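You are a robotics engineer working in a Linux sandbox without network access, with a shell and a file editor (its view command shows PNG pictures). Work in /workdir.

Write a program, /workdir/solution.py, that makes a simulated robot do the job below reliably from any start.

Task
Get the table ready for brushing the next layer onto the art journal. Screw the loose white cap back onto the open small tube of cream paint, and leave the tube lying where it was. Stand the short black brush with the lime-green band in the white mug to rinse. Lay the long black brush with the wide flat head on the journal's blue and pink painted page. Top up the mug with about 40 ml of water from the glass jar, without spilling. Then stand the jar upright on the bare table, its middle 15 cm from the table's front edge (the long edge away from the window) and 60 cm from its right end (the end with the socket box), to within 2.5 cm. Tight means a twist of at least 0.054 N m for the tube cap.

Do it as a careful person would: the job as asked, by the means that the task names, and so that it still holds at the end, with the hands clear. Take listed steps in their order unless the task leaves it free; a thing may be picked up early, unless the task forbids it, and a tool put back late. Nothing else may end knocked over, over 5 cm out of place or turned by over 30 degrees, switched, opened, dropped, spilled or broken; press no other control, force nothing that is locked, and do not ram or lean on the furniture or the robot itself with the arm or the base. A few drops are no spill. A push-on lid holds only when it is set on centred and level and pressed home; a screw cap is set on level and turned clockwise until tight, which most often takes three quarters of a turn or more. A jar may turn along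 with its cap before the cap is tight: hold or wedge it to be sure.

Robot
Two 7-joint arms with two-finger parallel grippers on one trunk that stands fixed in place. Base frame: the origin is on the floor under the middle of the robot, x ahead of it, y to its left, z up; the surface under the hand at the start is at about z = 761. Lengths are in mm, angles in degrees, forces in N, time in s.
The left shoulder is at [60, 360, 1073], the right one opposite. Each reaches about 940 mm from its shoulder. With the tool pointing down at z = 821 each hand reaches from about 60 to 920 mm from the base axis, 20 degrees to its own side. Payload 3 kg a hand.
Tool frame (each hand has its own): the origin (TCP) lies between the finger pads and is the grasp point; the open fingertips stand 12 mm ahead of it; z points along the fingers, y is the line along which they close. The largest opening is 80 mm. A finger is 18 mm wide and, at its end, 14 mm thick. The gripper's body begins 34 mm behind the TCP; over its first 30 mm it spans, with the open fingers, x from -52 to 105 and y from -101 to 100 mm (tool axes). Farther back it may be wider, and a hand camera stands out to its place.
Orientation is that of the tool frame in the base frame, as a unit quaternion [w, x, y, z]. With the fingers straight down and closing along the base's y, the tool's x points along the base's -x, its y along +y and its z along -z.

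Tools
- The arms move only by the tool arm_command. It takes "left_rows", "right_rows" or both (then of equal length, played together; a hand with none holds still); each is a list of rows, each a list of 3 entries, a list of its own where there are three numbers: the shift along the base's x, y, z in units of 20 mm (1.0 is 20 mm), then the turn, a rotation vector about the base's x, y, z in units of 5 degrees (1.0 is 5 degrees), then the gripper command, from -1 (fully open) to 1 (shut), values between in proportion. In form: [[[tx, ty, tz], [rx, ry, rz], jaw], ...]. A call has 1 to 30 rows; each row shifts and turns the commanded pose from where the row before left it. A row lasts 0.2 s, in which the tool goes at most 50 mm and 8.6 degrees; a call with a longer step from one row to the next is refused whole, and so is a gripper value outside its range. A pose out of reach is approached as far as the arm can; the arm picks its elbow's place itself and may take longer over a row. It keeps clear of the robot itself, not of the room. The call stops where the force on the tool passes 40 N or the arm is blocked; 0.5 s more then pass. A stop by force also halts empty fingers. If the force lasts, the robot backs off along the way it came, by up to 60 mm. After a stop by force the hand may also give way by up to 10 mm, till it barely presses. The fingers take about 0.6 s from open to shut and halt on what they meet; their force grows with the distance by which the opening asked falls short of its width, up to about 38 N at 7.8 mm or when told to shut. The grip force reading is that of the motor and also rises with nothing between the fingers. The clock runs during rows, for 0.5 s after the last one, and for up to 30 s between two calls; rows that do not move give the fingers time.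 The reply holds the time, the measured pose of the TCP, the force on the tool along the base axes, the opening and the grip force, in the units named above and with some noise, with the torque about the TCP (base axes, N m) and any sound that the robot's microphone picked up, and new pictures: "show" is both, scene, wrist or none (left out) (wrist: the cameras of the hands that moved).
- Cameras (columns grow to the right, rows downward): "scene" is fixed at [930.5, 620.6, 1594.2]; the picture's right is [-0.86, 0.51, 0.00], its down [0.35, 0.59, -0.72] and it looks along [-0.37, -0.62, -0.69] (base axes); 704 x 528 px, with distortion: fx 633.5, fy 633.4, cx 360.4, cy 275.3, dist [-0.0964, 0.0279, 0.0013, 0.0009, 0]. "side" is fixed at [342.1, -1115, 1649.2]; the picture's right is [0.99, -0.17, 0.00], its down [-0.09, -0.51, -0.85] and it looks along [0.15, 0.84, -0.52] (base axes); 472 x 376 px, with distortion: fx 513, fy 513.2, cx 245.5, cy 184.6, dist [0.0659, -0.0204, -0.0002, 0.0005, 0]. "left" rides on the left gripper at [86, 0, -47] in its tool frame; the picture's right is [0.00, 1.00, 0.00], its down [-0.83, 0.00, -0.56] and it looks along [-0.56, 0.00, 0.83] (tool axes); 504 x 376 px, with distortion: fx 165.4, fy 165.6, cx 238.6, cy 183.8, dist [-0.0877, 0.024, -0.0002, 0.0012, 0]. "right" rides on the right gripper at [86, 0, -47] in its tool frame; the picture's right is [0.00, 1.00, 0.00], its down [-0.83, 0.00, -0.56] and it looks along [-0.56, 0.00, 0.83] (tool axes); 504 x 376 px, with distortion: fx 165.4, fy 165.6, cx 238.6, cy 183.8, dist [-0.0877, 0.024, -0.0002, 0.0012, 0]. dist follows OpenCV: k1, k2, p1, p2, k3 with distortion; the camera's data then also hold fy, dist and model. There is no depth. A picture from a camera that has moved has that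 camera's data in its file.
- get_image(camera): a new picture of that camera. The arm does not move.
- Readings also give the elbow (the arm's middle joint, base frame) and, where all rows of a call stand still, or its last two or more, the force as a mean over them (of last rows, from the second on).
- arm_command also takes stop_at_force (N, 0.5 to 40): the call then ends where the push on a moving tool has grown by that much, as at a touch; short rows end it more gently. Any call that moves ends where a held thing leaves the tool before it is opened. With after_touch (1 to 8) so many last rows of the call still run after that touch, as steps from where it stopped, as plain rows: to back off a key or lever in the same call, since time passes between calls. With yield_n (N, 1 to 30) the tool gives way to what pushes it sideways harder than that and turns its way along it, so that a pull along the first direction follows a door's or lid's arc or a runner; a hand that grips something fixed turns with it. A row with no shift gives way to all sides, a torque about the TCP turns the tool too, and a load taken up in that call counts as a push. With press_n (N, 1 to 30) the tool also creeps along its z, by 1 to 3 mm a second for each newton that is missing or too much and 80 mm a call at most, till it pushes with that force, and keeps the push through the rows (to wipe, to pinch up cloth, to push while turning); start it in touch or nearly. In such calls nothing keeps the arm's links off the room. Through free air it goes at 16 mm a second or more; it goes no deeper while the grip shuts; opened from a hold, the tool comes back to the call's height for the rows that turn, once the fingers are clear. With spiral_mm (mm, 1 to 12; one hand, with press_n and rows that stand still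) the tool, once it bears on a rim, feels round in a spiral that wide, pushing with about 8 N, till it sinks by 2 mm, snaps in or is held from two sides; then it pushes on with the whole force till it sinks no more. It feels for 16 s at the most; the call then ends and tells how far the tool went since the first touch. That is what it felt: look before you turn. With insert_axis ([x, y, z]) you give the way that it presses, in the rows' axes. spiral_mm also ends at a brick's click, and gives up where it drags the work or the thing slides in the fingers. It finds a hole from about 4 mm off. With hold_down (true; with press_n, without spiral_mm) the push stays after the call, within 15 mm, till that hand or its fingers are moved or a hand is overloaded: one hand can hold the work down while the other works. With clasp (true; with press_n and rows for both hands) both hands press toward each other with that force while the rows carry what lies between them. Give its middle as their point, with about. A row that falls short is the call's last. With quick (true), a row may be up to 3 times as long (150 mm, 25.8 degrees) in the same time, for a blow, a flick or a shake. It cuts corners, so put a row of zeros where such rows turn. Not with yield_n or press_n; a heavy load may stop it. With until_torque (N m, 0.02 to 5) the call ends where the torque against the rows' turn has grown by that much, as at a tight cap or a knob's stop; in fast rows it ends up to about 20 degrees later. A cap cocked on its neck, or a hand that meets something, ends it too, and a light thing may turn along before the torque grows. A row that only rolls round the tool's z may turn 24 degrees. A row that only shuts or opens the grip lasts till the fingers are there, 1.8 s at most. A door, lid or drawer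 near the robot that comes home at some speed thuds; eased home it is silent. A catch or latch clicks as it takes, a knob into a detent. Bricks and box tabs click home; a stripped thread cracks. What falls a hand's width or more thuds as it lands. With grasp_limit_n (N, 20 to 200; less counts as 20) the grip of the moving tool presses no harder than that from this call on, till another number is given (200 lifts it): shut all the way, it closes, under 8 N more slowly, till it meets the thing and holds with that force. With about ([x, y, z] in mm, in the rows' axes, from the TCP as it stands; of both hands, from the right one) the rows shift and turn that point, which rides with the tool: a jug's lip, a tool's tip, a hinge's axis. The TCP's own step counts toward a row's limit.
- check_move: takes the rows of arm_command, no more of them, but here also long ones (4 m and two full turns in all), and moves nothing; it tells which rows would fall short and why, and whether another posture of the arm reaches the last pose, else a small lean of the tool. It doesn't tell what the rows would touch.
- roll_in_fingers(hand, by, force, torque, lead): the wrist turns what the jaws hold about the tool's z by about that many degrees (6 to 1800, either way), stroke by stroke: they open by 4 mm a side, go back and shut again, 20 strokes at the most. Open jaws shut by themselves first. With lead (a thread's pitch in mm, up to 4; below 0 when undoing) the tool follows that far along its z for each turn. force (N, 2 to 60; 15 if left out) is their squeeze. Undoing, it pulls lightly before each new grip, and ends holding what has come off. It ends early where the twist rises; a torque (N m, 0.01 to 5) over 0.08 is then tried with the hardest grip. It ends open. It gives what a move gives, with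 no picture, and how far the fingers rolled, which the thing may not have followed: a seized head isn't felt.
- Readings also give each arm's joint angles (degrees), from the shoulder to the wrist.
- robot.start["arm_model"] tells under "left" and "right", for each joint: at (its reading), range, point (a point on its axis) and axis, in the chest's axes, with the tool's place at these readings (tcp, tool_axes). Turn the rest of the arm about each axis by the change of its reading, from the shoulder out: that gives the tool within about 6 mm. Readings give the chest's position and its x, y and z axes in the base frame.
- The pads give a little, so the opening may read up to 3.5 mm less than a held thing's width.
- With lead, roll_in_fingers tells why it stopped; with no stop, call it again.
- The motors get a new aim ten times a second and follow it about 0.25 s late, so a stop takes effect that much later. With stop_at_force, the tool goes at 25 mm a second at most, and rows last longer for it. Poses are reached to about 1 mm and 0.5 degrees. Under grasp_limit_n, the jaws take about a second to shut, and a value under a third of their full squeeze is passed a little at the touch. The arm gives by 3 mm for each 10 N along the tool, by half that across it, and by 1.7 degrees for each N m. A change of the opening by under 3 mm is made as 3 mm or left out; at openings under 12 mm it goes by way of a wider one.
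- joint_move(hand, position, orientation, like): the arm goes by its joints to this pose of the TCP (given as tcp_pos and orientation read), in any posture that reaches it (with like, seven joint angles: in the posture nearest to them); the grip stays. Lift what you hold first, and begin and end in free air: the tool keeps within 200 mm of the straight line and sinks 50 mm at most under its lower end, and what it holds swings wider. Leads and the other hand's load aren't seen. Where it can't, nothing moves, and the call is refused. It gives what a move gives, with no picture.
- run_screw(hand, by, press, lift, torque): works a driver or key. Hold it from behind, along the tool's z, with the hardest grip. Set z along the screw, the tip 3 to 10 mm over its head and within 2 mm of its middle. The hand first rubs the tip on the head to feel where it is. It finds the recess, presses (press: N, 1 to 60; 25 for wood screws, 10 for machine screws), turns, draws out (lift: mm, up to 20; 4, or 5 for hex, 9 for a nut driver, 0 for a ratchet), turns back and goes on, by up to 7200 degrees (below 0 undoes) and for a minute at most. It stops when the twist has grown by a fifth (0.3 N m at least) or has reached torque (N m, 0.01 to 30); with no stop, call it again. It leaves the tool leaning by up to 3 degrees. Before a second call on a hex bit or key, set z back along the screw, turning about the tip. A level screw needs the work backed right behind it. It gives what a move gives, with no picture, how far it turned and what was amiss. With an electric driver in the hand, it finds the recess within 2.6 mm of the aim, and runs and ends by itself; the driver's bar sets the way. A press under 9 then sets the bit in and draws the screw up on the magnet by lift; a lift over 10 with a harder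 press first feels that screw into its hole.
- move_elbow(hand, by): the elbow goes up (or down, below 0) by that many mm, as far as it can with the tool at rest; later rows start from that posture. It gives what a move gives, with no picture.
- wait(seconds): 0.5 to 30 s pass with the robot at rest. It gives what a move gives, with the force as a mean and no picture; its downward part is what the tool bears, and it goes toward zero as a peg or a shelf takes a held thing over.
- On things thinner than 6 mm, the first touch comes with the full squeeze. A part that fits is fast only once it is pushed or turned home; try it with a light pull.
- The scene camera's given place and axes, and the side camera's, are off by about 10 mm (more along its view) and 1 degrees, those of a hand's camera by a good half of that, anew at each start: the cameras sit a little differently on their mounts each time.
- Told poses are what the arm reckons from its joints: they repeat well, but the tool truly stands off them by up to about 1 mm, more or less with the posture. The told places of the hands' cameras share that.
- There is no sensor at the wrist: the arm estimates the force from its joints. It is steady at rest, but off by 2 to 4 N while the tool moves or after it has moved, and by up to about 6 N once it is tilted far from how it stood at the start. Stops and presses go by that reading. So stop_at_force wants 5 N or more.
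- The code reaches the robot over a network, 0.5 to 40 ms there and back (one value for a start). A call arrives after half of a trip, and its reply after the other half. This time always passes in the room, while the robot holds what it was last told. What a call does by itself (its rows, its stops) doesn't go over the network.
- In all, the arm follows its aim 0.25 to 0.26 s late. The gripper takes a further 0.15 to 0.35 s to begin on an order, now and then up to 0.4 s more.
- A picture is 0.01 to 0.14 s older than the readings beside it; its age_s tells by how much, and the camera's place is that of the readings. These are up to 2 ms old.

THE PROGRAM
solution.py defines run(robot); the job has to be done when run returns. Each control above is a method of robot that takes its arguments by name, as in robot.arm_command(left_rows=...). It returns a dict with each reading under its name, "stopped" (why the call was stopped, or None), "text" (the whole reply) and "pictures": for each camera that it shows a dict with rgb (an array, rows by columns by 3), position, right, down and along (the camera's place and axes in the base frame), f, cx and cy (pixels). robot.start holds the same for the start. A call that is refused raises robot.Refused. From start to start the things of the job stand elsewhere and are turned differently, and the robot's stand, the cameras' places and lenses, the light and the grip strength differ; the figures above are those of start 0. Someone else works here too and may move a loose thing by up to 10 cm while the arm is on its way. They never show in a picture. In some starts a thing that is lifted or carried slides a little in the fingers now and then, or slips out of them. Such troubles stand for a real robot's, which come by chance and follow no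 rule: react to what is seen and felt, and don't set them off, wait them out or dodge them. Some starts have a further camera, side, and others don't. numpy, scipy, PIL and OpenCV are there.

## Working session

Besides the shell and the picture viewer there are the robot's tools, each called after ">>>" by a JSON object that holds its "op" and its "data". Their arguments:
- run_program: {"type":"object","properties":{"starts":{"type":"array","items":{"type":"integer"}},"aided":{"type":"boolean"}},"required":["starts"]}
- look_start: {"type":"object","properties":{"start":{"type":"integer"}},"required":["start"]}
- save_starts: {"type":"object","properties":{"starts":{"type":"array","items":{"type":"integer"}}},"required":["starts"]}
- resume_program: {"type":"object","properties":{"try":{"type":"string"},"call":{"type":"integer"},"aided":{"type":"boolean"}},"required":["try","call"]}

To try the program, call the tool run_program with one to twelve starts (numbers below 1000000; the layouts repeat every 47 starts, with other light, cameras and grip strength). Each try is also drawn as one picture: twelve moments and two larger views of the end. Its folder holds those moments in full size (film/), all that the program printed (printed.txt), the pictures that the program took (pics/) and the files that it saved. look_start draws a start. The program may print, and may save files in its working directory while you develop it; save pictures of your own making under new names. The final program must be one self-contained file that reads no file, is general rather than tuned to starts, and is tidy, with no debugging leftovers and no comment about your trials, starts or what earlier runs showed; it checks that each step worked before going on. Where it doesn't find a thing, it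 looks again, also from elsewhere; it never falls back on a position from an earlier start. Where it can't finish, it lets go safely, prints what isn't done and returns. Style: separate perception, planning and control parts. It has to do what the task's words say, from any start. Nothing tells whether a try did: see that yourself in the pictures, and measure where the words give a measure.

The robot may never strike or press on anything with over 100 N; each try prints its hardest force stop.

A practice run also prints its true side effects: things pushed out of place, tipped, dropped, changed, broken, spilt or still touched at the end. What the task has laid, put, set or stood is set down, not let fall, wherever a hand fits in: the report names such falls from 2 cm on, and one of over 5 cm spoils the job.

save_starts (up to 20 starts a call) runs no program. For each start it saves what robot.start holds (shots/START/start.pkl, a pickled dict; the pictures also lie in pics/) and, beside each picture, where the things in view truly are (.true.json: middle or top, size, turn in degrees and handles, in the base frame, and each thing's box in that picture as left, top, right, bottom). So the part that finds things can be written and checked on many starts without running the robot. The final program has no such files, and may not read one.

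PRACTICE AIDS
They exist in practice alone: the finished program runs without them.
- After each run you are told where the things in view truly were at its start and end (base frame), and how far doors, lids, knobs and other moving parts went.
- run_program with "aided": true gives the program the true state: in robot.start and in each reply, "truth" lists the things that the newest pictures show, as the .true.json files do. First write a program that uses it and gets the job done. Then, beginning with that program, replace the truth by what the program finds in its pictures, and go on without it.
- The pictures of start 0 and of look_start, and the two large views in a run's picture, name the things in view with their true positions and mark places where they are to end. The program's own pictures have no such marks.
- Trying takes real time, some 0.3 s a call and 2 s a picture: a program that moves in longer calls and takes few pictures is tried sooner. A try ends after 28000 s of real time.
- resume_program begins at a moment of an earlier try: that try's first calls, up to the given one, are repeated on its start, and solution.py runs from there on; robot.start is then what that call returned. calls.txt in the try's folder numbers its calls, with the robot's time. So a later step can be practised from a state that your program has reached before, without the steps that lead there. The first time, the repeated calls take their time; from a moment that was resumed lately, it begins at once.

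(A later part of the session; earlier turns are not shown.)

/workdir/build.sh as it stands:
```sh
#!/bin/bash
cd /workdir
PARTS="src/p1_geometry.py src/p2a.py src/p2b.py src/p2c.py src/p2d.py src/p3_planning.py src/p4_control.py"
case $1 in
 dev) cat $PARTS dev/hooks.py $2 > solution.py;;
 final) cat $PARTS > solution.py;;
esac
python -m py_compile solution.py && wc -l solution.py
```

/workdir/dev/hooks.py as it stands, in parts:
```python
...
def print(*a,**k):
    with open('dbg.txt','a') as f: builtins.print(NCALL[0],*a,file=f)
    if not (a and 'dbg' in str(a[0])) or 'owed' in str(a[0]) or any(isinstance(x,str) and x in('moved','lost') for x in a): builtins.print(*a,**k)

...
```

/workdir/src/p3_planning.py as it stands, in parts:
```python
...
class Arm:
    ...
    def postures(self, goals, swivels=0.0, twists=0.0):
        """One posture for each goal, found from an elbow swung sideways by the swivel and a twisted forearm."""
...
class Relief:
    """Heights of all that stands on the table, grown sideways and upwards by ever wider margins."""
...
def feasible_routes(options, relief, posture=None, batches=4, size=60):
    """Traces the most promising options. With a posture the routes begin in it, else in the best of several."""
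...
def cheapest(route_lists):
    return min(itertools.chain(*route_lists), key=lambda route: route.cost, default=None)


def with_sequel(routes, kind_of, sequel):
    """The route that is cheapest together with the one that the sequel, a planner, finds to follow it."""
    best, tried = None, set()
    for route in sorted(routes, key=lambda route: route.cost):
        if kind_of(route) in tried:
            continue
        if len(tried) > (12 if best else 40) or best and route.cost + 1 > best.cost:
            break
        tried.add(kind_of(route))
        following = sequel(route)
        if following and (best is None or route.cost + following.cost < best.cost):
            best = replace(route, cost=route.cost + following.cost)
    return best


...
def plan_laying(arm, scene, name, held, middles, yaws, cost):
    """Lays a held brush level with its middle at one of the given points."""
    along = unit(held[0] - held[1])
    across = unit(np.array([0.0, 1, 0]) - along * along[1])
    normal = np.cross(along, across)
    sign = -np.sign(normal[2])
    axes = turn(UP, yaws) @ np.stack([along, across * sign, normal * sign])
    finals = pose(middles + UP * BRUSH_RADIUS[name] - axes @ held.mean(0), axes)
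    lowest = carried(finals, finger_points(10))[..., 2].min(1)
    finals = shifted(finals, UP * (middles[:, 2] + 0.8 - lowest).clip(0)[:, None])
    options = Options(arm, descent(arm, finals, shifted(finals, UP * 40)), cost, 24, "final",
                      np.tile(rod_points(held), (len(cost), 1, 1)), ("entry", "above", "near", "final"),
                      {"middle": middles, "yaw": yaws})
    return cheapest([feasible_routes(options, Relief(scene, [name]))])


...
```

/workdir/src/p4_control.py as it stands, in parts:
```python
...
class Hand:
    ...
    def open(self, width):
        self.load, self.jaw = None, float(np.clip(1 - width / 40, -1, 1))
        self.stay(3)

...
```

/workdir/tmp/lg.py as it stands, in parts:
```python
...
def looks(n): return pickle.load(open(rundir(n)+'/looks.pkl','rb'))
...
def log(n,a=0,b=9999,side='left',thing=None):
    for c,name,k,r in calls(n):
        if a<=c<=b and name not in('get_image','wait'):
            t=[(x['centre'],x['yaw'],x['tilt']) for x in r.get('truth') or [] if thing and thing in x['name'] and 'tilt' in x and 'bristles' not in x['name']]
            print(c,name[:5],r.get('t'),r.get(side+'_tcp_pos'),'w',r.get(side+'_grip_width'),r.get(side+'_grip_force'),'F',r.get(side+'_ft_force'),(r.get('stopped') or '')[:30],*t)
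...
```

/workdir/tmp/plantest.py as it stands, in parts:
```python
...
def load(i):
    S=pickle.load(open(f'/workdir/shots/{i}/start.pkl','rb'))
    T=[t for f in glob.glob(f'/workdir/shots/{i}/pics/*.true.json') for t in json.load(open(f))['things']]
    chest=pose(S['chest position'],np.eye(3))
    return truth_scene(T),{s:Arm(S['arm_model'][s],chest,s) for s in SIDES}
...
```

```bash
cd /workdir; python - <<'E'
p='src/p3_planning.py'; s=open(p).read()
old='''                      {"middle": middles, "yaw": yaws})
    return cheapest([feasible_routes(options, Relief(scene, [name]))])
'''
new='''                      {"middle": middles, "yaw": yaws})
    return min(feasible_routes(options, Relief(scene, [name])), key=cost_with_load, default=None)
'''
assert s.count(old)==1; s=s.replace(old,new)
old='''def with_sequel(routes'''
new='''def cost_with_load(route):
    """With a load in the hand, it is hard to swing into a posture whose upper arm is rolled over."""
    return route.cost + 2 * (abs(route.postures["entry"][2]) > np.pi / 2)


def with_sequel(routes'''
assert s.count(old)==1; s=s.replace(old,new)
open(p,'w').write(s)
E
./build.sh dev; python - <<'E'
import sys; sys.path.insert(0,'/workdir/tmp')
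from lg import *
import glob,os
# which runs used lay_brush_aside
seen={}
for d in sorted(glob.glob('/workdir/runs/03[2-9]_*')+glob.glob('/workdir/runs/040_*')):
    if not os.path.exists(d+'/looks.pkl') or not os.path.exists(d+'/dbg.txt'): continue
    L=pickle.load(open(d+'/log.pkl','rb'))
    st=int(d.split('start')[1])
    for c,nm,k,rep in L:
        if nm=='joint_move' and 3<rep[k['hand']+'_grip_width']<20 and abs(k['like'][2])>90: seen.setdefault(st%47,[]).append((os.path.basename(d),c))
for a in sorted(seen): print(a,seen[a][:4])
E
```

```text
2336 solution.py
9 [('033_start56', 219)]
11 [('032_start11', 130), ('035_start58', 136), ('040_start105', 131)]
30 [('039_start171', 198)]
31 [('033_start31', 135), ('033_start31', 218), ('033_start31', 301), ('033_start31', 384)]
```

>>> {"op": "run_program", "data": {"starts": [152,115,116,117,118,119,120,121,122,123,125,126], "aided": true}}

```text
start 152: the program ran to its end; ended at 555 s after 307 calls; force stops 0; side effects: none; picture: runs/043_start152/film.png
truly, at the start (base frame, mm): small cream paint tube middle [430.0, 80.0, 772.0], turned -90.0 degrees; lime-banded brush middle [866.0, -156.0, 766.0], turned -175.0 degrees; rinsing mug middle [915.0, -24.0, 810.0], turned -179.0 degrees; wide flat brush middle [624.0, -295.0, 767.0], turned 23.0 degrees; art journal middle [667.0, 22.0, 766.0], turned -89.0 degrees; water jar middle [818.0, -267.0, 825.0], turned 16.0 degrees; table front top [345.0, 0.0, 760.0], turned -90.0 degrees; heat tool switch middle [736.0, -471.0, 816.0], slid to 0.0 (shut 0.0, open 12.0); heat tool middle [742.0, -470.0, 786.0], turned 2.0 degrees; large pink paint tube middle [682.0, 187.0, 774.0], turned -82.0 degrees; wide flat brush bristles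 middle [730.0, -251.0, 766.0], turned to 0.1 degrees (shut -45.0, open 45.0); peach paint dab middle [615.0, -168.0, 765.0], slid to -0.0 (shut 0.0, open 1.0); large peach paint tube middle [686.0, 240.0, 774.0], turned -90.0 degrees; cream paint dab middle [589.0, -162.0, 765.0], slid to -0.0 (shut 0.0, open 1.0); pink paint dab middle [636.0, -171.0, 765.0], slid to -0.0 (shut 0.0, open 1.0); clip lever middle [670.0, 101.0, 777.0], turned to -1.5 degrees (shut -31.0, open 30.0)
truly, at the end (base frame, mm): small cream paint tube middle [430.0, 79.0, 772.0], turned -90.0 degrees; lime-banded brush middle [926.0, 17.0, 848.0], turned -120.0 degrees; rinsing mug middle [915.0, -24.0, 810.0], turned -179.0 degrees; wide flat brush middle [660.0, 19.0, 777.0], turned 28.0 degrees; art journal middle [667.0, 22.0, 766.0], turned -89.0 degrees; water jar middle [373.0, -249.0, 824.0], turned -47.0 degrees; table front top [345.0, 0.0, 760.0], turned -90.0 degrees; white canvas board middle [562.0, 530.0, 761.0], turned -87.0 degrees; large white paint tube middle [578.0, 666.0, 773.0], turned -91.0 degrees
truly, parts that move: heat tool switch slides from 0 (shut) to 12 (open) mm: 0 at the start, 0 to 0 on the way, 0 at the end; wide flat brush bristles turns from -45 (shut) to 45 (open) degrees: 0.1 at the start, -1.8 to 0.1 on the way, 0.1 at the end; peach paint dab slides from 0 (shut) to 1 (open) mm: -0 at the start, -0 to -0 on the way, -0 at the end; cream paint dab slides from 0 (shut) to 1 (open) mm: -0 at the start, -0 to -0 on the way, -0 at the end; pink paint dab slides from 0 (shut) to 1 (open) mm: -0 at the start, -0 to -0 on the way, -0 at the end; clip lever turns from -31 (shut) to 30 (open) degrees: -1.5 at the start, -31 to -1.5 on the way, -31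 at the end; painted page turns from 0 (shut) to 180 (open) degrees: -0 at the start, -0 to -0 on the way, -0 at the end; wooden bristle brush bristles turns from -45 (shut) to 45 (open) degrees: 0 at the start, 0 to 0 on the way, 0 at the end
  dbg follow relocate mug lost Spot(x=914.0, y=-6.0, yaw=-87.0)
  STOP 92 roll_in_fingers the twist at the wrist rose to the torque asked for
  dbg follow relocate mug lost Spot(x=914.0, y=-6.0, yaw=-87.0)
  dbg owed 40.0 179.9
  dbg owed -4.1 135.8
all done
cpu 63

start 115: the program ran to its end; ended at 532 s after 285 calls; force stops 0; side effects: none; picture: runs/043_start115/film.png
truly, at the start (base frame, mm): small cream paint tube middle [430.0, 180.0, 772.0], turned -90.0 degrees; lime-banded brush middle [638.0, 29.0, 766.0], turned 1.0 degrees; rinsing mug middle [833.0, 5.0, 810.0], turned -100.0 degrees; wide flat brush middle [708.0, -253.0, 767.0], turned -2.0 degrees; art journal middle [667.0, 122.0, 766.0], turned -89.0 degrees; water jar middle [805.0, -147.0, 825.0], turned 10.0 degrees; table front top [345.0, 100.0, 760.0], turned -90.0 degrees; heat tool switch middle [736.0, -371.0, 816.0], slid to 0.0 (shut 0.0, open 12.0); heat tool middle [742.0, -371.0, 786.0], turned 2.0 degrees; pink paint dab middle [636.0, -71.0, 765.0], slid to -0.0 (shut 0.0, open 1.0); peach paint dab middle [615.0, -68.0, 765.0], slid to -0.0 (shut 0.0, open 1.0); red paint dab middle [663.0, -71.0, 765.0], slid to -0.0 (shut 0.0, open 1.0); wide flat brush bristles middle [823.0, -258.0, 766.0], turned to 0.1 degrees (shut -45.0, open 45.0); cream paint dab middle [589.0, -62.0, 765.0], slid to -0.0 (shut 0.0, open 1.0); paint palette middle [659.0, -56.0, 762.0], turned -92.0 degrees; pink grid ruler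 middle [524.0, 229.0, 762.0], turned -91.0 degrees
truly, at the end (base frame, mm): small cream paint tube middle [430.0, 179.0, 772.0], turned -90.0 degrees; lime-banded brush middle [835.0, 19.0, 843.0], turned -152.0 degrees; rinsing mug middle [833.0, 5.0, 810.0], turned -100.0 degrees; wide flat brush middle [659.0, 120.0, 777.0], turned 28.0 degrees; art journal middle [667.0, 122.0, 766.0], turned -89.0 degrees; water jar middle [375.0, -145.0, 824.0], turned 9.0 degrees; table front top [345.0, 100.0, 760.0], turned -90.0 degrees; white canvas board middle [562.0, 630.0, 761.0], turned -87.0 degrees; ribbon offcut middle [573.0, 371.0, 762.0], its own corners [[555.0, 388.0, 762.0], [579.0, 349.0, 762.0], [591.0, 355.0, 762.0], [568.0, 393.0, 762.0]], 100% lying open
truly, parts that move: heat tool switch slides from 0 (shut) to 12 (open) mm: 0 at the start, 0 to 0 on the way, 0 at the end; pink paint dab slides from 0 (shut) to 1 (open) mm: -0 at the start, -0 to -0 on the way, -0 at the end; peach paint dab slides from 0 (shut) to 1 (open) mm: -0 at the start, -0 to -0 on the way, -0 at the end; red paint dab slides from 0 (shut) to 1 (open) mm: -0 at the start, -0 to -0 on the way, -0 at the end; wide flat brush bristles turns from -45 (shut) to 45 (open) degrees: 0.1 at the start, -2.7 to 0.1 on the way, 0.1 at the end; cream paint dab slides from 0 (shut) to 1 (open) mm: -0 at the start, -0 to -0 on the way, -0 at the end; clip lever turns from -31 (shut) to 30 (open) degrees: -1.5 at the start, -31 to -1.5 on the way, -1.5 at the end; painted page turns from 0 (shut) to 180 (open) degrees: -0 at the start, -0 to -0 on the way, -0 at the end
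  STOP 92 roll_in_fingers the twist at the wrist rose to the torque asked for
  MOVED lime-banded brush [638.0, 29.0, 766.0] 1.0 -> [586.0, 14.0, 766.0] 5.0 call 114 hands [-60.  -8. 138.] [-288. -559.  345.]
  dbg follow relocate short brush moved Spot(x=584.5841817192648, y=12.99708040622383, yaw=5.124094376271766)
  dbg owed 40.0 213.8
  dbg owed -2.4 171.4
all done
cpu 78

start 116: the program ran to its end; ended at 528 s after 278 calls; force stops 0; side effects: none; picture: runs/043_start116/film.png
truly, at the start (base frame, mm): small cream paint tube middle [480.0, 180.0, 772.0], turned -90.0 degrees; lime-banded brush middle [688.0, 29.0, 766.0], turned 1.0 degrees; rinsing mug middle [883.0, 5.0, 810.0], turned -100.0 degrees; wide flat brush middle [602.0, -258.0, 767.0], turned 3.0 degrees; art journal middle [717.0, 122.0, 766.0], turned -89.0 degrees; water jar middle [869.0, -191.0, 825.0], turned -117.0 degrees; table front top [395.0, 100.0, 760.0], turned -90.0 degrees; pink grid ruler middle [574.0, 229.0, 762.0], turned -91.0 degrees; tube cap middle [450.0, 40.0, 769.0], turned -90.0 degrees; clip lever middle [720.0, 201.0, 777.0], turned to -1.5 degrees (shut -31.0, open 30.0); painted page middle [717.0, 122.0, 771.0], turned to -0.0 degrees (shut 0.0, open 180.0); bulldog clip middle [719.0, 210.0, 769.0], turned -89.0 degrees; ribbon offcut middle [623.0, 371.0, 762.0], its own corners [[605.0, 388.0, 762.0], [629.0, 349.0, 762.0], [641.0, 354.0, 762.0], [618.0, 393.0, 762.0]], 100% lying open; large pink paint tube middle [732.0, 287.0, 774.0], turned -82.0 degrees; cream paint dab middle [639.0, -62.0, 765.0], slid to -0.0 (shut 0.0, open 1.0); tube cap middle [793.0, 258.0, 779.0], turned 100.0 degrees
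truly, at the end (base frame, mm): small cream paint tube middle [481.0, 179.0, 772.0], turned -91.0 degrees; lime-banded brush middle [885.0, 18.0, 843.0], turned -152.0 degrees; rinsing mug middle [883.0, 5.0, 810.0], turned -100.0 degrees; wide flat brush middle [726.0, 119.0, 777.0], turned -157.0 degrees; art journal middle [717.0, 122.0, 766.0], turned -89.0 degrees; water jar middle [420.0, -150.0, 824.0], turned -44.0 degrees; table front top [395.0, 100.0, 760.0], turned -90.0 degrees; white canvas board middle [612.0, 630.0, 761.0], turned -87.0 degrees
truly, parts that move: clip lever turns from -31 (shut) to 30 (open) degrees: -1.5 at the start, -31 to -1.2 on the way, -31 at the end; painted page turns from 0 (shut) to 180 (open) degrees: -0 at the start, -0 to -0 on the way, -0 at the end; cream paint dab slides from 0 (shut) to 1 (open) mm: -0 at the start, -0 to -0 on the way, -0 at the end; peach paint dab slides from 0 (shut) to 1 (open) mm: -0 at the start, -0 to -0 on the way, -0 at the end; pink paint dab slides from 0 (shut) to 1 (open) mm: -0 at the start, -0 to -0 on the way, -0 at the end; lime-banded brush bristles turns from -45 (shut) to 45 (open) degrees: 0.1 at the start, -0.4 to 0.1 on the way, -0.4 at the end; wide flat brush bristles turns from -45 (shut) to 45 (open) degrees: 0.1 at the start, -1.6 to 0.1 on the way, 0.1 at the end; red paint dab slides from 0 (shut) to 1 (open) mm: -0 at the start, -0 to -0 on the way, -0 at the end
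  dbg follow relocate mug lost Spot(x=864.7, y=8.3, yaw=-12.0)
  STOP 92 roll_in_fingers the twist at the wrist rose to the torque asked for
  dbg owed 40.0 183.3
  dbg owed 4.4 147.6
all done
cpu 75

start 117: the program ran to its end; ended at 520 s after 277 calls; force stops 0; side effects: none; picture: runs/043_start117/film.png
truly, at the start (base frame, mm): small cream paint tube middle [430.0, 180.0, 772.0], turned -90.0 degrees; lime-banded brush middle [667.0, 20.0, 766.0], turned -3.0 degrees; rinsing mug middle [875.0, -94.0, 810.0], turned 121.0 degrees; wide flat brush middle [597.0, -141.0, 767.0], turned 0.0 degrees; art journal middle [667.0, 122.0, 766.0], turned -89.0 degrees; water jar middle [767.0, -226.0, 825.0], turned -109.0 degrees; table front top [345.0, 100.0, 760.0], turned -90.0 degrees; heat tool switch middle [736.0, -371.0, 816.0], slid to 0.0 (shut 0.0, open 12.0); heat tool middle [742.0, -371.0, 786.0], turned 2.0 degrees; pink grid ruler middle [524.0, 229.0, 762.0], turned -91.0 degrees; wide flat brush bristles middle [712.0, -142.0, 766.0], turned to 0.1 degrees (shut -45.0, open 45.0); clip lever middle [670.0, 201.0, 777.0], turned to -1.5 degrees (shut -31.0, open 30.0); ribbon offcut middle [573.0, 371.0, 762.0], its own corners [[555.0, 388.0, 762.0], [579.0, 349.0, 762.0], [591.0, 355.0, 762.0], [568.0, 393.0, 762.0]], 100% lying open; large pink paint tube middle [682.0, 287.0, 774.0], turned -82.0 degrees; bulldog clip middle [669.0, 210.0, 769.0], turned -89.0 degrees; pink paint dab middle [636.0, -71.0, 765.0], slid to -0.0 (shut 0.0, open 1.0)
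truly, at the end (base frame, mm): small cream paint tube middle [431.0, 178.0, 772.0], turned -91.0 degrees; lime-banded brush middle [901.0, -67.0, 843.0], turned -122.0 degrees; rinsing mug middle [875.0, -94.0, 810.0], turned 121.0 degrees; wide flat brush middle [658.0, 117.0, 777.0], turned 28.0 degrees; art journal middle [667.0, 122.0, 766.0], turned -89.0 degrees; water jar middle [370.0, -148.0, 824.0], turned -15.0 degrees; table front top [345.0, 100.0, 760.0], turned -90.0 degrees; white canvas board middle [562.0, 630.0, 761.0], turned -87.0 degrees; ribbon offcut middle [573.0, 371.0, 762.0], its own corners [[555.0, 388.0, 762.0], [579.0, 349.0, 762.0], [591.0, 355.0, 762.0], [568.0, 393.0, 762.0]], 100% lying open
truly, parts that move: heat tool switch slides from 0 (shut) to 12 (open) mm: 0 at the start, 0 to 0 on the way, 0 at the end; wide flat brush bristles turns from -45 (shut) to 45 (open) degrees: 0.1 at the start, -2.8 to 0.1 on the way, 0.1 at the end; clip lever turns from -31 (shut) to 30 (open) degrees: -1.5 at the start, -31 to -1.5 on the way, -31 at the end; pink paint dab slides from 0 (shut) to 1 (open) mm: -0 at the start, -0 to -0 on the way, -0 at the end; painted page turns from 0 (shut) to 180 (open) degrees: -0 at the start, -0 to -0 on the way, -0 at the end; cream paint dab slides from 0 (shut) to 1 (open) mm: -0 at the start, -0 to -0 on the way, -0 at the end; peach paint dab slides from 0 (shut) to 1 (open) mm: -0 at the start, -0 to -0 on the way, -0 at the end; lime-banded brush bristles turns from -45 (shut) to 45 (open) degrees: 0.1 at the start, -0.5 to 0.1 on the way, -0.4 at the end
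  STOP 92 roll_in_fingers the twist at the wrist rose to the torque asked for
  dbg owed 40.0 195.1
  dbg owed -4.1 151.0
all done
cpu 78

start 118: the program ran to its end; ended at 1516 s after 846 calls; force stops 1, the hardest at 40 N; side effects: none; picture: runs/043_start118/film.png
truly, at the start (base frame, mm): small cream paint tube middle [480.0, 130.0, 772.0], turned -90.0 degrees; lime-banded brush middle [688.0, -21.0, 766.0], turned 1.0 degrees; rinsing mug middle [904.0, -30.0, 810.0], turned 26.0 degrees; wide flat brush middle [872.0, -252.0, 767.0], turned 173.0 degrees; art journal middle [717.0, 72.0, 766.0], turned -89.0 degrees; water jar middle [879.0, -167.0, 825.0], turned 172.0 degrees; table front top [395.0, 50.0, 760.0], turned -90.0 degrees; pink grid ruler middle [574.0, 179.0, 762.0], turned -91.0 degrees; ribbon offcut middle [623.0, 321.0, 762.0], its own corners [[605.0, 338.0, 762.0], [628.0, 300.0, 762.0], [641.0, 305.0, 762.0], [618.0, 343.0, 762.0]], 100% lying open; tube cap middle [450.0, -10.0, 769.0], turned -90.0 degrees; clip lever middle [720.0, 151.0, 777.0], turned to -1.5 degrees (shut -31.0, open 30.0); bulldog clip middle [719.0, 160.0, 769.0], turned -89.0 degrees; large pink paint tube middle [732.0, 237.0, 774.0], turned -82.0 degrees; large peach paint tube middle [736.0, 290.0, 774.0], turned -90.0 degrees; painted page middle [717.0, 73.0, 771.0], turned to -0.0 degrees (shut 0.0, open 180.0)
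truly, at the end (base frame, mm): small cream paint tube middle [479.0, 129.0, 772.0], turned -90.0 degrees; lime-banded brush middle [911.0, -24.0, 843.0], turned -91.0 degrees; rinsing mug middle [904.0, -30.0, 810.0], turned 26.0 degrees; wide flat brush middle [724.0, 77.0, 777.0], turned -151.0 degrees; art journal middle [717.0, 72.0, 766.0], turned -89.0 degrees; water jar middle [420.0, -197.0, 824.0], turned -117.0 degrees; table front top [395.0, 50.0, 760.0], turned -90.0 degrees; white canvas board middle [612.0, 580.0, 761.0], turned -87.0 degrees
truly, parts that move: clip lever turns from -31 (shut) to 30 (open) degrees: -1.5 at the start, -31 to -1.5 on the way, -31 at the end; painted page turns from 0 (shut) to 180 (open) degrees: -0 at the start, -0 to -0 on the way, -0 at the end; cream paint dab slides from 0 (shut) to 1 (open) mm: -0 at the start, -0 to -0 on the way, -0 at the end; lime-banded brush bristles turns from -45 (shut) to 45 (open) degrees: 0.1 at the start, -0.7 to 0.1 on the way, -0.4 at the end; peach paint dab slides from 0 (shut) to 1 (open) mm: -0 at the start, -0 to -0 on the way, -0 at the end; pink paint dab slides from 0 (shut) to 1 (open) mm: -0 at the start, -0 to 0.5 on the way, -0 at the end; red paint dab slides from 0 (shut) to 1 (open) mm: -0 at the start, -0 to -0 on the way, -0 at the end; wide flat brush bristles turns from -45 (shut) to 45 (open) degrees: 0.1 at the start, -0.6 to 0.1 on the way, 0.1 at the end
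  STOP 92 roll_in_fingers the twist at the wrist rose to the torque asked for
  dbg follow relocate mug lost Spot(x=912.0, y=-45.599999999999994, yaw=117.0)
  MOVED lime-banded brush [688.0, -21.0, 766.0] 1.0 -> [741.0, -38.0, 766.0] 7.0 call 115 hands [-338.  551.  345.] [-58.  -9. 140.]
  dbg follow relocate short brush moved Spot(x=746.2, y=-37.79999999999998, yaw=6.957344655159996)
  STOP 131 arm_command stopped in row 3 (right hand): the held thing left the tool; the commanded pose is now the measured one
trouble: stopped in row 3 (right hand): the held thing left the tool; the commanded pose is now the measured one
  STOP 227 arm_command stopped in row 3 (right hand): the held thing left the tool; the commanded pose is now the measured one
trouble: stopped in row 3 (right hand): the held thing left the tool; the commanded pose is now the measured one
  STOP 287 arm_command stopped in row 2 (right hand): the held thing left the tool; the commanded pose is now the measured one
trouble: stopped in row 2 (right hand): the held thing left the tool; the commanded pose is now the measured one
  STOP 347 arm_command stopped in row 3 (right hand): the held thing left the tool; the commanded pose is now the measured one
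trouble: stopped in row 3 (right hand): the held thing left the tool; the commanded pose is now the measured one
  STOP 428 arm_command stopped in row 4 (right hand): the held thing left the tool; the commanded pose is now the measured one
trouble: the short brush slipped out of the fingers
  STOP 491 arm_command stopped in row 2 (right hand): the force on the tool passed its limit at 40 N (the readings are from after the stop); the commanded pose is now the measured one
trouble: the short brush slipped out of the fingers
  SOUND 555 heard: thud
  STOP 555 joint_move stopped (right hand): the held thing left the tool; the commanded pose is now the measured one
trouble: the short brush slipped out of the fingers
trouble: the right hand could not rise
  dbg owed 40.0 239.3
  dbg owed -4.1 195.1
all done
cpu 259

start 119: the program ran to its end; ended at 506 s after 280 calls; force stops 0; side effects: none; picture: runs/043_start119/film.png
truly, at the start (base frame, mm): small cream paint tube middle [430.0, 180.0, 772.0], turned -90.0 degrees; lime-banded brush middle [638.0, 29.0, 766.0], turned 1.0 degrees; rinsing mug middle [883.0, 24.0, 810.0], turned -63.0 degrees; wide flat brush middle [854.0, -194.0, 767.0], turned 105.0 degrees; art journal middle [667.0, 122.0, 766.0], turned -89.0 degrees; water jar middle [945.0, -138.0, 825.0], turned 85.0 degrees; table front top [345.0, 100.0, 760.0], turned -90.0 degrees; clip lever middle [670.0, 201.0, 777.0], turned to -1.5 degrees (shut -31.0, open 30.0); large pink paint tube middle [682.0, 287.0, 774.0], turned -82.0 degrees; bulldog clip middle [669.0, 210.0, 769.0], turned -89.0 degrees; tube cap middle [743.0, 258.0, 779.0], turned 100.0 degrees; large peach paint tube middle [686.0, 340.0, 774.0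], turned -90.0 degrees; pink grid ruler middle [524.0, 229.0, 762.0], turned -91.0 degrees; painted page middle [667.0, 123.0, 771.0], turned to -0.0 degrees (shut 0.0, open 180.0); nozzle cap middle [774.0, 301.0, 783.0], turned -82.0 degrees; ribbon offcut middle [573.0, 371.0, 762.0], its own corners [[555.0, 388.0, 762.0], [578.0, 350.0, 762.0], [591.0, 355.0, 762.0], [568.0, 393.0, 762.0]], 100% lying open
truly, at the end (base frame, mm): small cream paint tube middle [429.0, 179.0, 772.0], turned -91.0 degrees; lime-banded brush middle [858.0, 36.0, 843.0], turned -66.0 degrees; rinsing mug middle [883.0, 24.0, 810.0], turned -63.0 degrees; wide flat brush middle [668.0, 123.0, 777.0], turned 28.0 degrees; art journal middle [668.0, 122.0, 766.0], turned -89.0 degrees; water jar middle [371.0, -149.0, 824.0], turned 171.0 degrees; table front top [345.0, 100.0, 760.0], turned -90.0 degrees; white canvas board middle [562.0, 630.0, 761.0], turned -87.0 degrees; ribbon offcut middle [573.0, 371.0, 762.0], its own corners [[555.0, 388.0, 762.0], [578.0, 350.0, 762.0], [591.0, 355.0, 762.0], [568.0, 393.0, 762.0]], 100% lying open
truly, parts that move: clip lever turns from -31 (shut) to 30 (open) degrees: -1.5 at the start, -31 to -1.4 on the way, -31 at the end; painted page turns from 0 (shut) to 180 (open) degrees: -0 at the start, -0 to -0 on the way, -0 at the end; cream paint dab slides from 0 (shut) to 1 (open) mm: -0 at the start, -0 to -0 on the way, -0 at the end; lime-banded brush bristles turns from -45 (shut) to 45 (open) degrees: 0.1 at the start, -0.4 to 0.1 on the way, -0.4 at the end; peach paint dab slides from 0 (shut) to 1 (open) mm: -0 at the start, -0 to -0 on the way, -0 at the end; pink paint dab slides from 0 (shut) to 1 (open) mm: -0 at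 the start, -0 to -0 on the way, -0 at the end; red paint dab slides from 0 (shut) to 1 (open) mm: -0 at the start, -0 to -0 on the way, -0 at the end; heat tool switch slides from 0 (shut) to 12 (open) mm: 0 at the start, 0 to 0 on the way, 0 at the end
  dbg follow relocate mug lost Spot(x=865.5999999999999, y=15.600000000000001, yaw=24.0)
  STOP 92 roll_in_fingers the twist at the wrist rose to the torque asked for
  dbg owed 40.0 225.7
  dbg owed -0.7 185.0
all done
cpu 47

start 120: the program ran to its end; ended at 583 s after 333 calls; force stops 0; side effects: none; picture: runs/043_start120/film.png
truly, at the start (base frame, mm): small cream paint tube middle [480.0, 80.0, 772.0], turned -90.0 degrees; lime-banded brush middle [632.0, -76.0, 766.0], turned 1.0 degrees; rinsing mug middle [909.0, -123.0, 810.0], turned 11.0 degrees; wide flat brush middle [925.0, -353.0, 767.0], turned -171.0 degrees; art journal middle [717.0, 22.0, 766.0], turned -89.0 degrees; water jar middle [730.0, -318.0, 825.0], turned -71.0 degrees; table front top [395.0, 0.0, 760.0], turned -90.0 degrees; pink grid ruler middle [574.0, 129.0, 762.0], turned -91.0 degrees
truly, at the end (base frame, mm): small cream paint tube middle [480.0, 79.0, 772.0], turned -90.0 degrees; lime-banded brush middle [931.0, -150.0, 843.0], turned 152.0 degrees; rinsing mug middle [909.0, -123.0, 810.0], turned 11.0 degrees; wide flat brush middle [727.0, 26.0, 777.0], turned -152.0 degrees; art journal middle [716.0, 24.0, 766.0], turned -89.0 degrees; water jar middle [420.0, -244.0, 824.0], turned 11.0 degrees; table front top [395.0, 0.0, 760.0], turned -90.0 degrees; white canvas board middle [612.0, 530.0, 761.0], turned -87.0 degrees
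truly, parts that move: clip lever turns from -31 (shut) to 30 (open) degrees: -1.5 at the start, -31 to -1.2 on the way, -31 at the end; painted page turns from 0 (shut) to 180 (open) degrees: -0 at the start, -0 to -0 on the way, -0 at the end; cream paint dab slides from 0 (shut) to 1 (open) mm: -0 at the start, -0 to -0 on the way, -0 at the end; peach paint dab slides from 0 (shut) to 1 (open) mm: -0 at the start, -0 to -0 on the way, -0 at the end; pink paint dab slides from 0 (shut) to 1 (open) mm: -0 at the start, -0 to -0 on the way, -0 at the end; red paint dab slides from 0 (shut) to 1 (open) mm: -0 at the start, -0 to -0 on the way, -0 at the end; lime-banded brush bristles turns from -45 (shut) to 45 (open) degrees: 0.1 at the start, -0.4 to 0.1 on the way, -0.4 at the end; heat tool switch slides from 0 (shut) to 12 (open) mm: 0 at the start, 0 to 0 on the way, 0 at the end
  STOP 92 roll_in_fingers the twist at the wrist rose to the torque asked for
  MOVED wide flat brush [925.0, -353.0, 767.0] -171.0 -> [902.0, -303.0, 767.0] -161.0 call 151 hands [-575.  883.  344.] [-35.  -4. 139.]
  dbg follow relocate long brush lost Spot(x=918.1148778343971, y=-353.44365932119297, yaw=-171.0673036375969)
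trouble: the long brush is no longer where it was
  dbg owed 40.0 205.3
  dbg owed -0.7 164.6
all done
cpu 69

start 121: the program ran to its end; ended at 591 s after 340 calls; force stops 0; side effects: none; picture: runs/043_start121/film.png
truly, at the start (base frame, mm): small cream paint tube middle [430.0, 180.0, 772.0], turned -90.0 degrees; lime-banded brush middle [638.0, 29.0, 766.0], turned 1.0 degrees; rinsing mug middle [868.0, 25.0, 810.0], turned -109.0 degrees; wide flat brush middle [597.0, -141.0, 767.0], turned 0.0 degrees; art journal middle [667.0, 122.0, 766.0], turned -89.0 degrees; water jar middle [924.0, -115.0, 825.0], turned 126.0 degrees; table front top [345.0, 100.0, 760.0], turned -90.0 degrees; clip lever middle [670.0, 201.0, 777.0], turned to -1.5 degrees (shut -31.0, open 30.0); large pink paint tube middle [682.0, 287.0, 774.0], turned -82.0 degrees; bulldog clip middle [669.0, 210.0, 769.0], turned -89.0 degrees; pink grid ruler middle [524.0, 229.0, 762.0], turned -91.0 degrees; large peach paint tube middle [686.0, 340.0, 774.0], turned -90.0 degrees; tube cap middle [743.0, 258.0, 779.0], turned 100.0 degrees; ribbon offcut middle [573.0, 371.0, 762.0], its own corners [[555.0, 388.0, 762.0], [578.0, 350.0, 762.0], [591.0, 355.0, 762.0], [568.0, 393.0, 762.0]], 100% lying open; nozzle cap middle [774.0, 301.0, 783.0], turned -82.0 degrees; painted page middle [667.0, 123.0, 771.0], turned to -0.0 degrees (shut 0.0, open 180.0)
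truly, at the end (base frame, mm): small cream paint tube middle [435.0, 180.0, 772.0], turned 90.0 degrees; lime-banded brush middle [850.0, 55.0, 846.0], turned -90.0 degrees; rinsing mug middle [868.0, 25.0, 810.0], turned -109.0 degrees; wide flat brush middle [660.0, 118.0, 777.0], turned 29.0 degrees; art journal middle [667.0, 122.0, 766.0], turned -89.0 degrees; water jar middle [369.0, -148.0, 824.0], turned -150.0 degrees; table front top [345.0, 100.0, 760.0], turned -90.0 degrees; white canvas board middle [562.0, 630.0, 761.0], turned -87.0 degrees; ribbon offcut middle [573.0, 371.0, 762.0], its own corners [[555.0, 388.0, 762.0], [578.0, 350.0, 762.0], [591.0, 355.0, 762.0], [568.0, 393.0, 762.0]], 100% lying open
truly, parts that move: clip lever turns from -31 (shut) to 30 (open) degrees: -1.5 at the start, -31 to -1.4 on the way, -31 at the end; painted page turns from 0 (shut) to 180 (open) degrees: -0 at the start, -0 to -0 on the way, -0 at the end; cream paint dab slides from 0 (shut) to 1 (open) mm: -0 at the start, -0 to -0 on the way, -0 at the end; lime-banded brush bristles turns from -45 (shut) to 45 (open) degrees: 0.1 at the start, -0.3 to 0.1 on the way, -0.3 at the end; peach paint dab slides from 0 (shut) to 1 (open) mm: -0 at the start, -0 to -0 on the way, -0 at the end; pink paint dab slides from 0 (shut) to 1 (open) mm: -0 at the start, -0 to -0 on the way, -0 at the end; red paint dab slides from 0 (shut) to 1 (open) mm: -0 at the start, -0 to -0 on the way, -0 at the end; wide flat brush bristles turns from -45 (shut) to 45 (open) degrees: 0.1 at the start, -2.1 to 0.1 on the way, 0.1 at the end
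  dbg follow relocate mug lost Spot(x=851.2, y=31.2, yaw=-21.0)
  STOP 92 roll_in_fingers the twist at the wrist rose to the torque asked for
  STOP 97 arm_command stopped in row 21 (left hand): the held thing left the tool; the commanded pose is now the measured one
trouble: the tube slipped out of the fingers
  dbg owed 40.0 183.3
  dbg owed -0.7 142.5
all done
cpu 74

start 122: the program ran to its end; ended at 504 s after 280 calls; force stops 0; side effects: none; picture: runs/043_start122/film.png
truly, at the start (base frame, mm): small cream paint tube middle [480.0, 80.0, 772.0], turned -90.0 degrees; lime-banded brush middle [688.0, -71.0, 766.0], turned 1.0 degrees; rinsing mug middle [883.0, -95.0, 810.0], turned -100.0 degrees; wide flat brush middle [798.0, -279.0, 767.0], turned -3.0 degrees; art journal middle [717.0, 22.0, 766.0], turned -89.0 degrees; water jar middle [867.0, -190.0, 825.0], turned -112.0 degrees; table front top [395.0, 0.0, 760.0], turned -90.0 degrees; ribbon offcut middle [623.0, 271.0, 762.0], its own corners [[605.0, 288.0, 762.0], [628.0, 250.0, 762.0], [641.0, 255.0, 762.0], [618.0, 293.0, 762.0]], 100% lying open; pink grid ruler middle [574.0, 129.0, 762.0], turned -91.0 degrees; large pink paint tube middle [732.0, 187.0, 774.0], turned -82.0 degrees; large peach paint tube middle [736.0, 240.0, 774.0], turned -90.0 degrees; clip lever middle [720.0, 101.0, 777.0], turned to -1.5 degrees (shut -31.0, open 30.0); cream paint dab middle [639.0, -162.0, 765.0], slid to -0.0 (shut 0.0, open 1.0); tube cap middle [450.0, -60.0, 769.0], turned -90.0 degrees; bulldog clip middle [719.0, 110.0, 769.0], turned -89.0 degrees; peach paint dab middle [665.0, -168.0, 765.0], slid to -0.0 (shut 0.0, open 1.0)
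truly, at the end (base frame, mm): small cream paint tube middle [480.0, 79.0, 772.0], turned -90.0 degrees; lime-banded brush middle [869.0, -70.0, 843.0], turned -92.0 degrees; rinsing mug middle [883.0, -95.0, 810.0], turned -100.0 degrees; wide flat brush middle [710.0, 17.0, 777.0], turned 29.0 degrees; art journal middle [718.0, 22.0, 766.0], turned -89.0 degrees; water jar middle [420.0, -246.0, 824.0], turned -39.0 degrees; table front top [395.0, 0.0, 760.0], turned -90.0 degrees; white canvas board middle [612.0, 530.0, 761.0], turned -87.0 degrees
truly, parts that move: clip lever turns from -31 (shut) to 30 (open) degrees: -1.5 at the start, -31 to -1.4 on the way, -1.5 at the end; cream paint dab slides from 0 (shut) to 1 (open) mm: -0 at the start, -0 to -0 on the way, -0 at the end; peach paint dab slides from 0 (shut) to 1 (open) mm: -0 at the start, -0 to -0 on the way, -0 at the end; painted page turns from 0 (shut) to 180 (open) degrees: -0 at the start, -0 to -0 on the way, -0 at the end; pink paint dab slides from 0 (shut) to 1 (open) mm: -0 at the start, -0 to -0 on the way, -0 at the end; red paint dab slides from 0 (shut) to 1 (open) mm: -0 at the start, -0 to -0 on the way, -0 at the end; heat tool switch slides from 0 (shut) to 12 (open) mm: 0 at the start, 0 to 0 on the way, 0 at the end; wide flat brush bristles turns from -45 (shut) to 45 (open) degrees: 0.1 at the start, -0.9 to 0.1 on the way, 0.1 at the end
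  STOP 92 roll_in_fingers the twist at the wrist rose to the torque asked for
  dbg follow relocate mug lost Spot(x=865.7, y=-92.0, yaw=-9.0)
  dbg owed 40.0 222.3
  dbg owed -4.1 178.2
all done
cpu 51

start 123: the program ran to its end; ended at 696 s after 384 calls; force stops 0; side effects: none; picture: runs/043_start123/film.png
truly, at the start (base frame, mm): small cream paint tube middle [430.0, 130.0, 772.0], turned -90.0 degrees; lime-banded brush middle [588.0, -36.0, 766.0], turned 8.0 degrees; rinsing mug middle [833.0, -45.0, 810.0], turned -100.0 degrees; wide flat brush middle [751.0, -223.0, 767.0], turned 5.0 degrees; art journal middle [667.0, 72.0, 766.0], turned -89.0 degrees; water jar middle [817.0, -140.0, 825.0], turned -112.0 degrees; table front top [345.0, 50.0, 760.0], turned -90.0 degrees; clip lever middle [670.0, 151.0, 777.0], turned to -1.5 degrees (shut -31.0, open 30.0); large pink paint tube middle [682.0, 237.0, 774.0], turned -82.0 degrees; pink grid ruler middle [524.0, 179.0, 762.0], turned -91.0 degrees; bulldog clip middle [669.0, 160.0, 769.0], turned -89.0 degrees; large peach paint tube middle [686.0, 290.0, 774.0], turned -90.0 degrees; ribbon offcut middle [573.0, 321.0, 762.0], its own corners [[555.0, 338.0, 762.0], [578.0, 300.0, 762.0], [591.0, 305.0, 762.0], [568.0, 343.0, 762.0]], 100% lying open; tube cap middle [743.0, 208.0, 779.0], turned 100.0 degrees; painted page middle [667.0, 73.0, 771.0], turned to -0.0 degrees (shut 0.0, open 180.0); nozzle cap middle [774.0, 251.0, 783.0], turned -82.0 degrees
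truly, at the end (base frame, mm): small cream paint tube middle [430.0, 127.0, 772.0], turned -90.0 degrees; lime-banded brush middle [817.0, -20.0, 843.0], turned -90.0 degrees; rinsing mug middle [833.0, -45.0, 810.0], turned -100.0 degrees; wide flat brush middle [660.0, 67.0, 777.0], turned 29.0 degrees; art journal middle [667.0, 72.0, 766.0], turned -89.0 degrees; water jar middle [365.0, -195.0, 824.0], turned -21.0 degrees; table front top [345.0, 50.0, 760.0], turned -90.0 degrees; white canvas board middle [562.0, 580.0, 761.0], turned -87.0 degrees
truly, parts that move: clip lever turns from -31 (shut) to 30 (open) degrees: -1.5 at the start, -31 to -1.5 on the way, -1.5 at the end; painted page turns from 0 (shut) to 180 (open) degrees: -0 at the start, -0 to -0 on the way, -0 at the end; lime-banded brush bristles turns from -45 (shut) to 45 (open) degrees: 0.1 at the start, -0.5 to 0.1 on the way, -0.4 at the end; cream paint dab slides from 0 (shut) to 1 (open) mm: -0 at the start, -0 to -0 on the way, -0 at the end; peach paint dab slides from 0 (shut) to 1 (open) mm: -0 at the start, -0 to -0 on the way, -0 at the end; pink paint dab slides from 0 (shut) to 1 (open) mm: -0 at the start, -0 to -0 on the way, -0 at the end; red paint dab slides from 0 (shut) to 1 (open) mm: -0 at the start, -0 to -0 on the way, -0 at the end; heat tool switch slides from 0 (shut) to 12 (open) mm: 0 at the start, 0 to 0 on the way, 0 at the end
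  dbg follow relocate mug lost Spot(x=816.0, y=-42.400000000000006, yaw=-9.0)
  STOP 92 roll_in_fingers the twist at the wrist rose to the torque asked for
  MOVED lime-banded brush [816.0, -20.0, 855.0] -90.0 -> [817.0, -20.0, 843.0] -91.0 call 136 hands [-466.  550.  256.] [-0. 22. 51.]
  dbg owed 40.0 188.4
trouble: the jar has swivelled between the pads
  dbg owed 31.5 179.9
  dbg owed -2.4 145.9
all done
cpu 106

start 125: the program ran to its end; ended at 601 s after 333 calls; force stops 0; side effects: none; picture: runs/043_start125/film.png
truly, at the start (base frame, mm): small cream paint tube middle [480.0, 130.0, 772.0], turned -90.0 degrees; lime-banded brush middle [688.0, -21.0, 766.0], turned 1.0 degrees; rinsing mug middle [955.0, -148.0, 810.0], turned 47.0 degrees; wide flat brush middle [647.0, -191.0, 767.0], turned 0.0 degrees; art journal middle [717.0, 72.0, 766.0], turned -89.0 degrees; water jar middle [696.0, -280.0, 825.0], turned 158.0 degrees; table front top [395.0, 50.0, 760.0], turned -90.0 degrees; clip lever middle [720.0, 151.0, 777.0], turned to -1.5 degrees (shut -31.0, open 30.0); bulldog clip middle [719.0, 160.0, 769.0], turned -89.0 degrees; painted page middle [717.0, 72.0, 771.0], turned to -0.0 degrees (shut 0.0, open 180.0); large pink paint tube middle [732.0, 237.0, 774.0], turned -82.0 degrees; tube cap middle [793.0, 208.0, 779.0], turned 100.0 degrees; pink grid ruler middle [574.0, 179.0, 762.0], turned -91.0 degrees; nozzle cap middle [824.0, 250.0, 783.0], turned -82.0 degrees; large peach paint tube middle [736.0, 290.0, 774.0], turned -90.0 degrees; small red paint tube middle [858.0, 220.0, 770.0], turned 100.0 degrees
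truly, at the end (base frame, mm): small cream paint tube middle [480.0, 129.0, 772.0], turned -90.0 degrees; lime-banded brush middle [976.0, -139.0, 844.0], turned -98.0 degrees; rinsing mug middle [955.0, -148.0, 810.0], turned 47.0 degrees; wide flat brush middle [712.0, 67.0, 777.0], turned 29.0 degrees; art journal middle [717.0, 72.0, 766.0], turned -89.0 degrees; water jar middle [422.0, -196.0, 824.0], turned -124.0 degrees; table front top [395.0, 50.0, 760.0], turned -90.0 degrees; white canvas board middle [612.0, 580.0, 761.0], turned -87.0 degrees
truly, parts that move: clip lever turns from -31 (shut) to 30 (open) degrees: -1.5 at the start, -31 to -1.5 on the way, -31 at the end; painted page turns from 0 (shut) to 180 (open) degrees: -0 at the start, -0 to -0 on the way, -0 at the end; cream paint dab slides from 0 (shut) to 1 (open) mm: -0 at the start, -0 to -0 on the way, -0 at the end; lime-banded brush bristles turns from -45 (shut) to 45 (open) degrees: 0.1 at the start, -0.5 to 0.1 on the way, -0.5 at the end; peach paint dab slides from 0 (shut) to 1 (open) mm: -0 at the start, -0 to -0 on the way, -0 at the end; pink paint dab slides from 0 (shut) to 1 (open) mm: -0 at the start, -0 to -0 on the way, -0 at the end; red paint dab slides from 0 (shut) to 1 (open) mm: -0 at the start, -0 to -0 on the way, -0 at the end; wide flat brush bristles turns from -45 (shut) to 45 (open) degrees: 0.1 at the start, -3 to 0.1 on the way, 0.1 at the end
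  STOP 92 roll_in_fingers the twist at the wrist rose to the torque asked for
  MOVED lime-banded brush [688.0, -21.0, 766.0] 1.0 -> [748.0, -23.0, 766.0] 3.0 call 115 hands [-338.  551.  345.] [-58. -10. 139.]
  MOVED lime-banded brush [748.0, -23.0, 766.0] 3.0 -> [768.0, -24.0, 766.0] 3.0 call 116 hands [-398.  553.  344.] [-118.   -6.   49.]
  dbg follow relocate short brush lost Spot(x=694.5, y=-20.9, yaw=1.4323944878270578)
trouble: the short brush is no longer where it was
  MOVED lime-banded brush [969.0, -161.0, 860.0] -88.0 -> [976.0, -139.0, 844.0] -98.0 call 192 hands [-619.  691.  251.] [-6. 10. 59.]
  dbg owed 40.0 220.6
  dbg owed -2.4 178.2
all done
cpu 84

start 126: the program ran to its end; ended at 653 s after 363 calls; force stops 0; side effects: none; picture: runs/043_start126/film.png
truly, at the start (base frame, mm): small cream paint tube middle [430.0, 180.0, 772.0], turned -90.0 degrees; lime-banded brush middle [638.0, 29.0, 766.0], turned 1.0 degrees; rinsing mug middle [833.0, 5.0, 810.0], turned -100.0 degrees; wide flat brush middle [714.0, -220.0, 767.0], turned -10.0 degrees; art journal middle [667.0, 122.0, 766.0], turned -89.0 degrees; water jar middle [912.0, -210.0, 825.0], turned -139.0 degrees; table front top [345.0, 100.0, 760.0], turned -90.0 degrees; large pink paint tube middle [682.0, 287.0, 774.0], turned -82.0 degrees; large peach paint tube middle [686.0, 340.0, 774.0], turned -90.0 degrees; clip lever middle [670.0, 201.0, 777.0], turned to -1.5 degrees (shut -31.0, open 30.0); ribbon offcut middle [573.0, 371.0, 762.0], its own corners [[555.0, 388.0, 762.0], [579.0, 349.0, 762.0], [591.0, 355.0, 762.0], [568.0, 393.0, 762.0]], 100% lying open; tube cap middle [743.0, 258.0, 779.0], turned 100.0 degrees; bulldog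 clip middle [669.0, 210.0, 769.0], turned -89.0 degrees; heat tool switch middle [736.0, -371.0, 816.0], slid to 0.0 (shut 0.0, open 12.0); nozzle cap middle [774.0, 300.0, 783.0], turned -82.0 degrees; pink grid ruler middle [524.0, 229.0, 762.0], turned -91.0 degrees
truly, at the end (base frame, mm): small cream paint tube middle [430.0, 178.0, 772.0], turned -91.0 degrees; lime-banded brush middle [835.0, 19.0, 843.0], turned -151.0 degrees; rinsing mug middle [833.0, 5.0, 810.0], turned -100.0 degrees; wide flat brush middle [659.0, 125.0, 777.0], turned 24.0 degrees; art journal middle [667.0, 122.0, 766.0], turned -89.0 degrees; water jar middle [374.0, -148.0, 824.0], turned -174.0 degrees; table front top [345.0, 100.0, 760.0], turned -90.0 degrees; white canvas board middle [562.0, 630.0, 761.0], turned -87.0 degrees; ribbon offcut middle [573.0, 371.0, 762.0], its own corners [[555.0, 388.0, 762.0], [579.0, 349.0, 762.0], [591.0, 355.0, 762.0], [568.0, 393.0, 762.0]], 100% lying open
truly, parts that move: clip lever turns from -31 (shut) to 30 (open) degrees: -1.5 at the start, -31 to -1.4 on the way, -31 at the end; heat tool switch slides from 0 (shut) to 12 (open) mm: 0 at the start, 0 to 0 on the way, 0 at the end; painted page turns from 0 (shut) to 180 (open) degrees: -0 at the start, -0 to -0 on the way, -0 at the end; cream paint dab slides from 0 (shut) to 1 (open) mm: -0 at the start, -0 to -0 on the way, -0 at the end; lime-banded brush bristles turns from -45 (shut) to 45 (open) degrees: 0.1 at the start, -0.4 to 0.1 on the way, -0.4 at the end; peach paint dab slides from 0 (shut) to 1 (open) mm: -0 at the start, -0 to -0 on the way, -0 at the end; pink paint dab slides from 0 (shut) to 1 (open) mm: -0 at the start, -0 to -0 on the way, -0 at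 the end; red paint dab slides from 0 (shut) to 1 (open) mm: -0 at the start, -0 to -0 on the way, -0 at the end
  SOUND 77 heard: thud
  STOP 77 arm_command stopped in row 23 (left hand): the held thing left the tool; the commanded pose is now the measured one
trouble: the tube slipped out of the fingers
  STOP 176 roll_in_fingers the twist at the wrist rose to the torque asked for
  dbg owed 40.0 190.1
  dbg owed -0.7 149.3
all done
cpu 85
```

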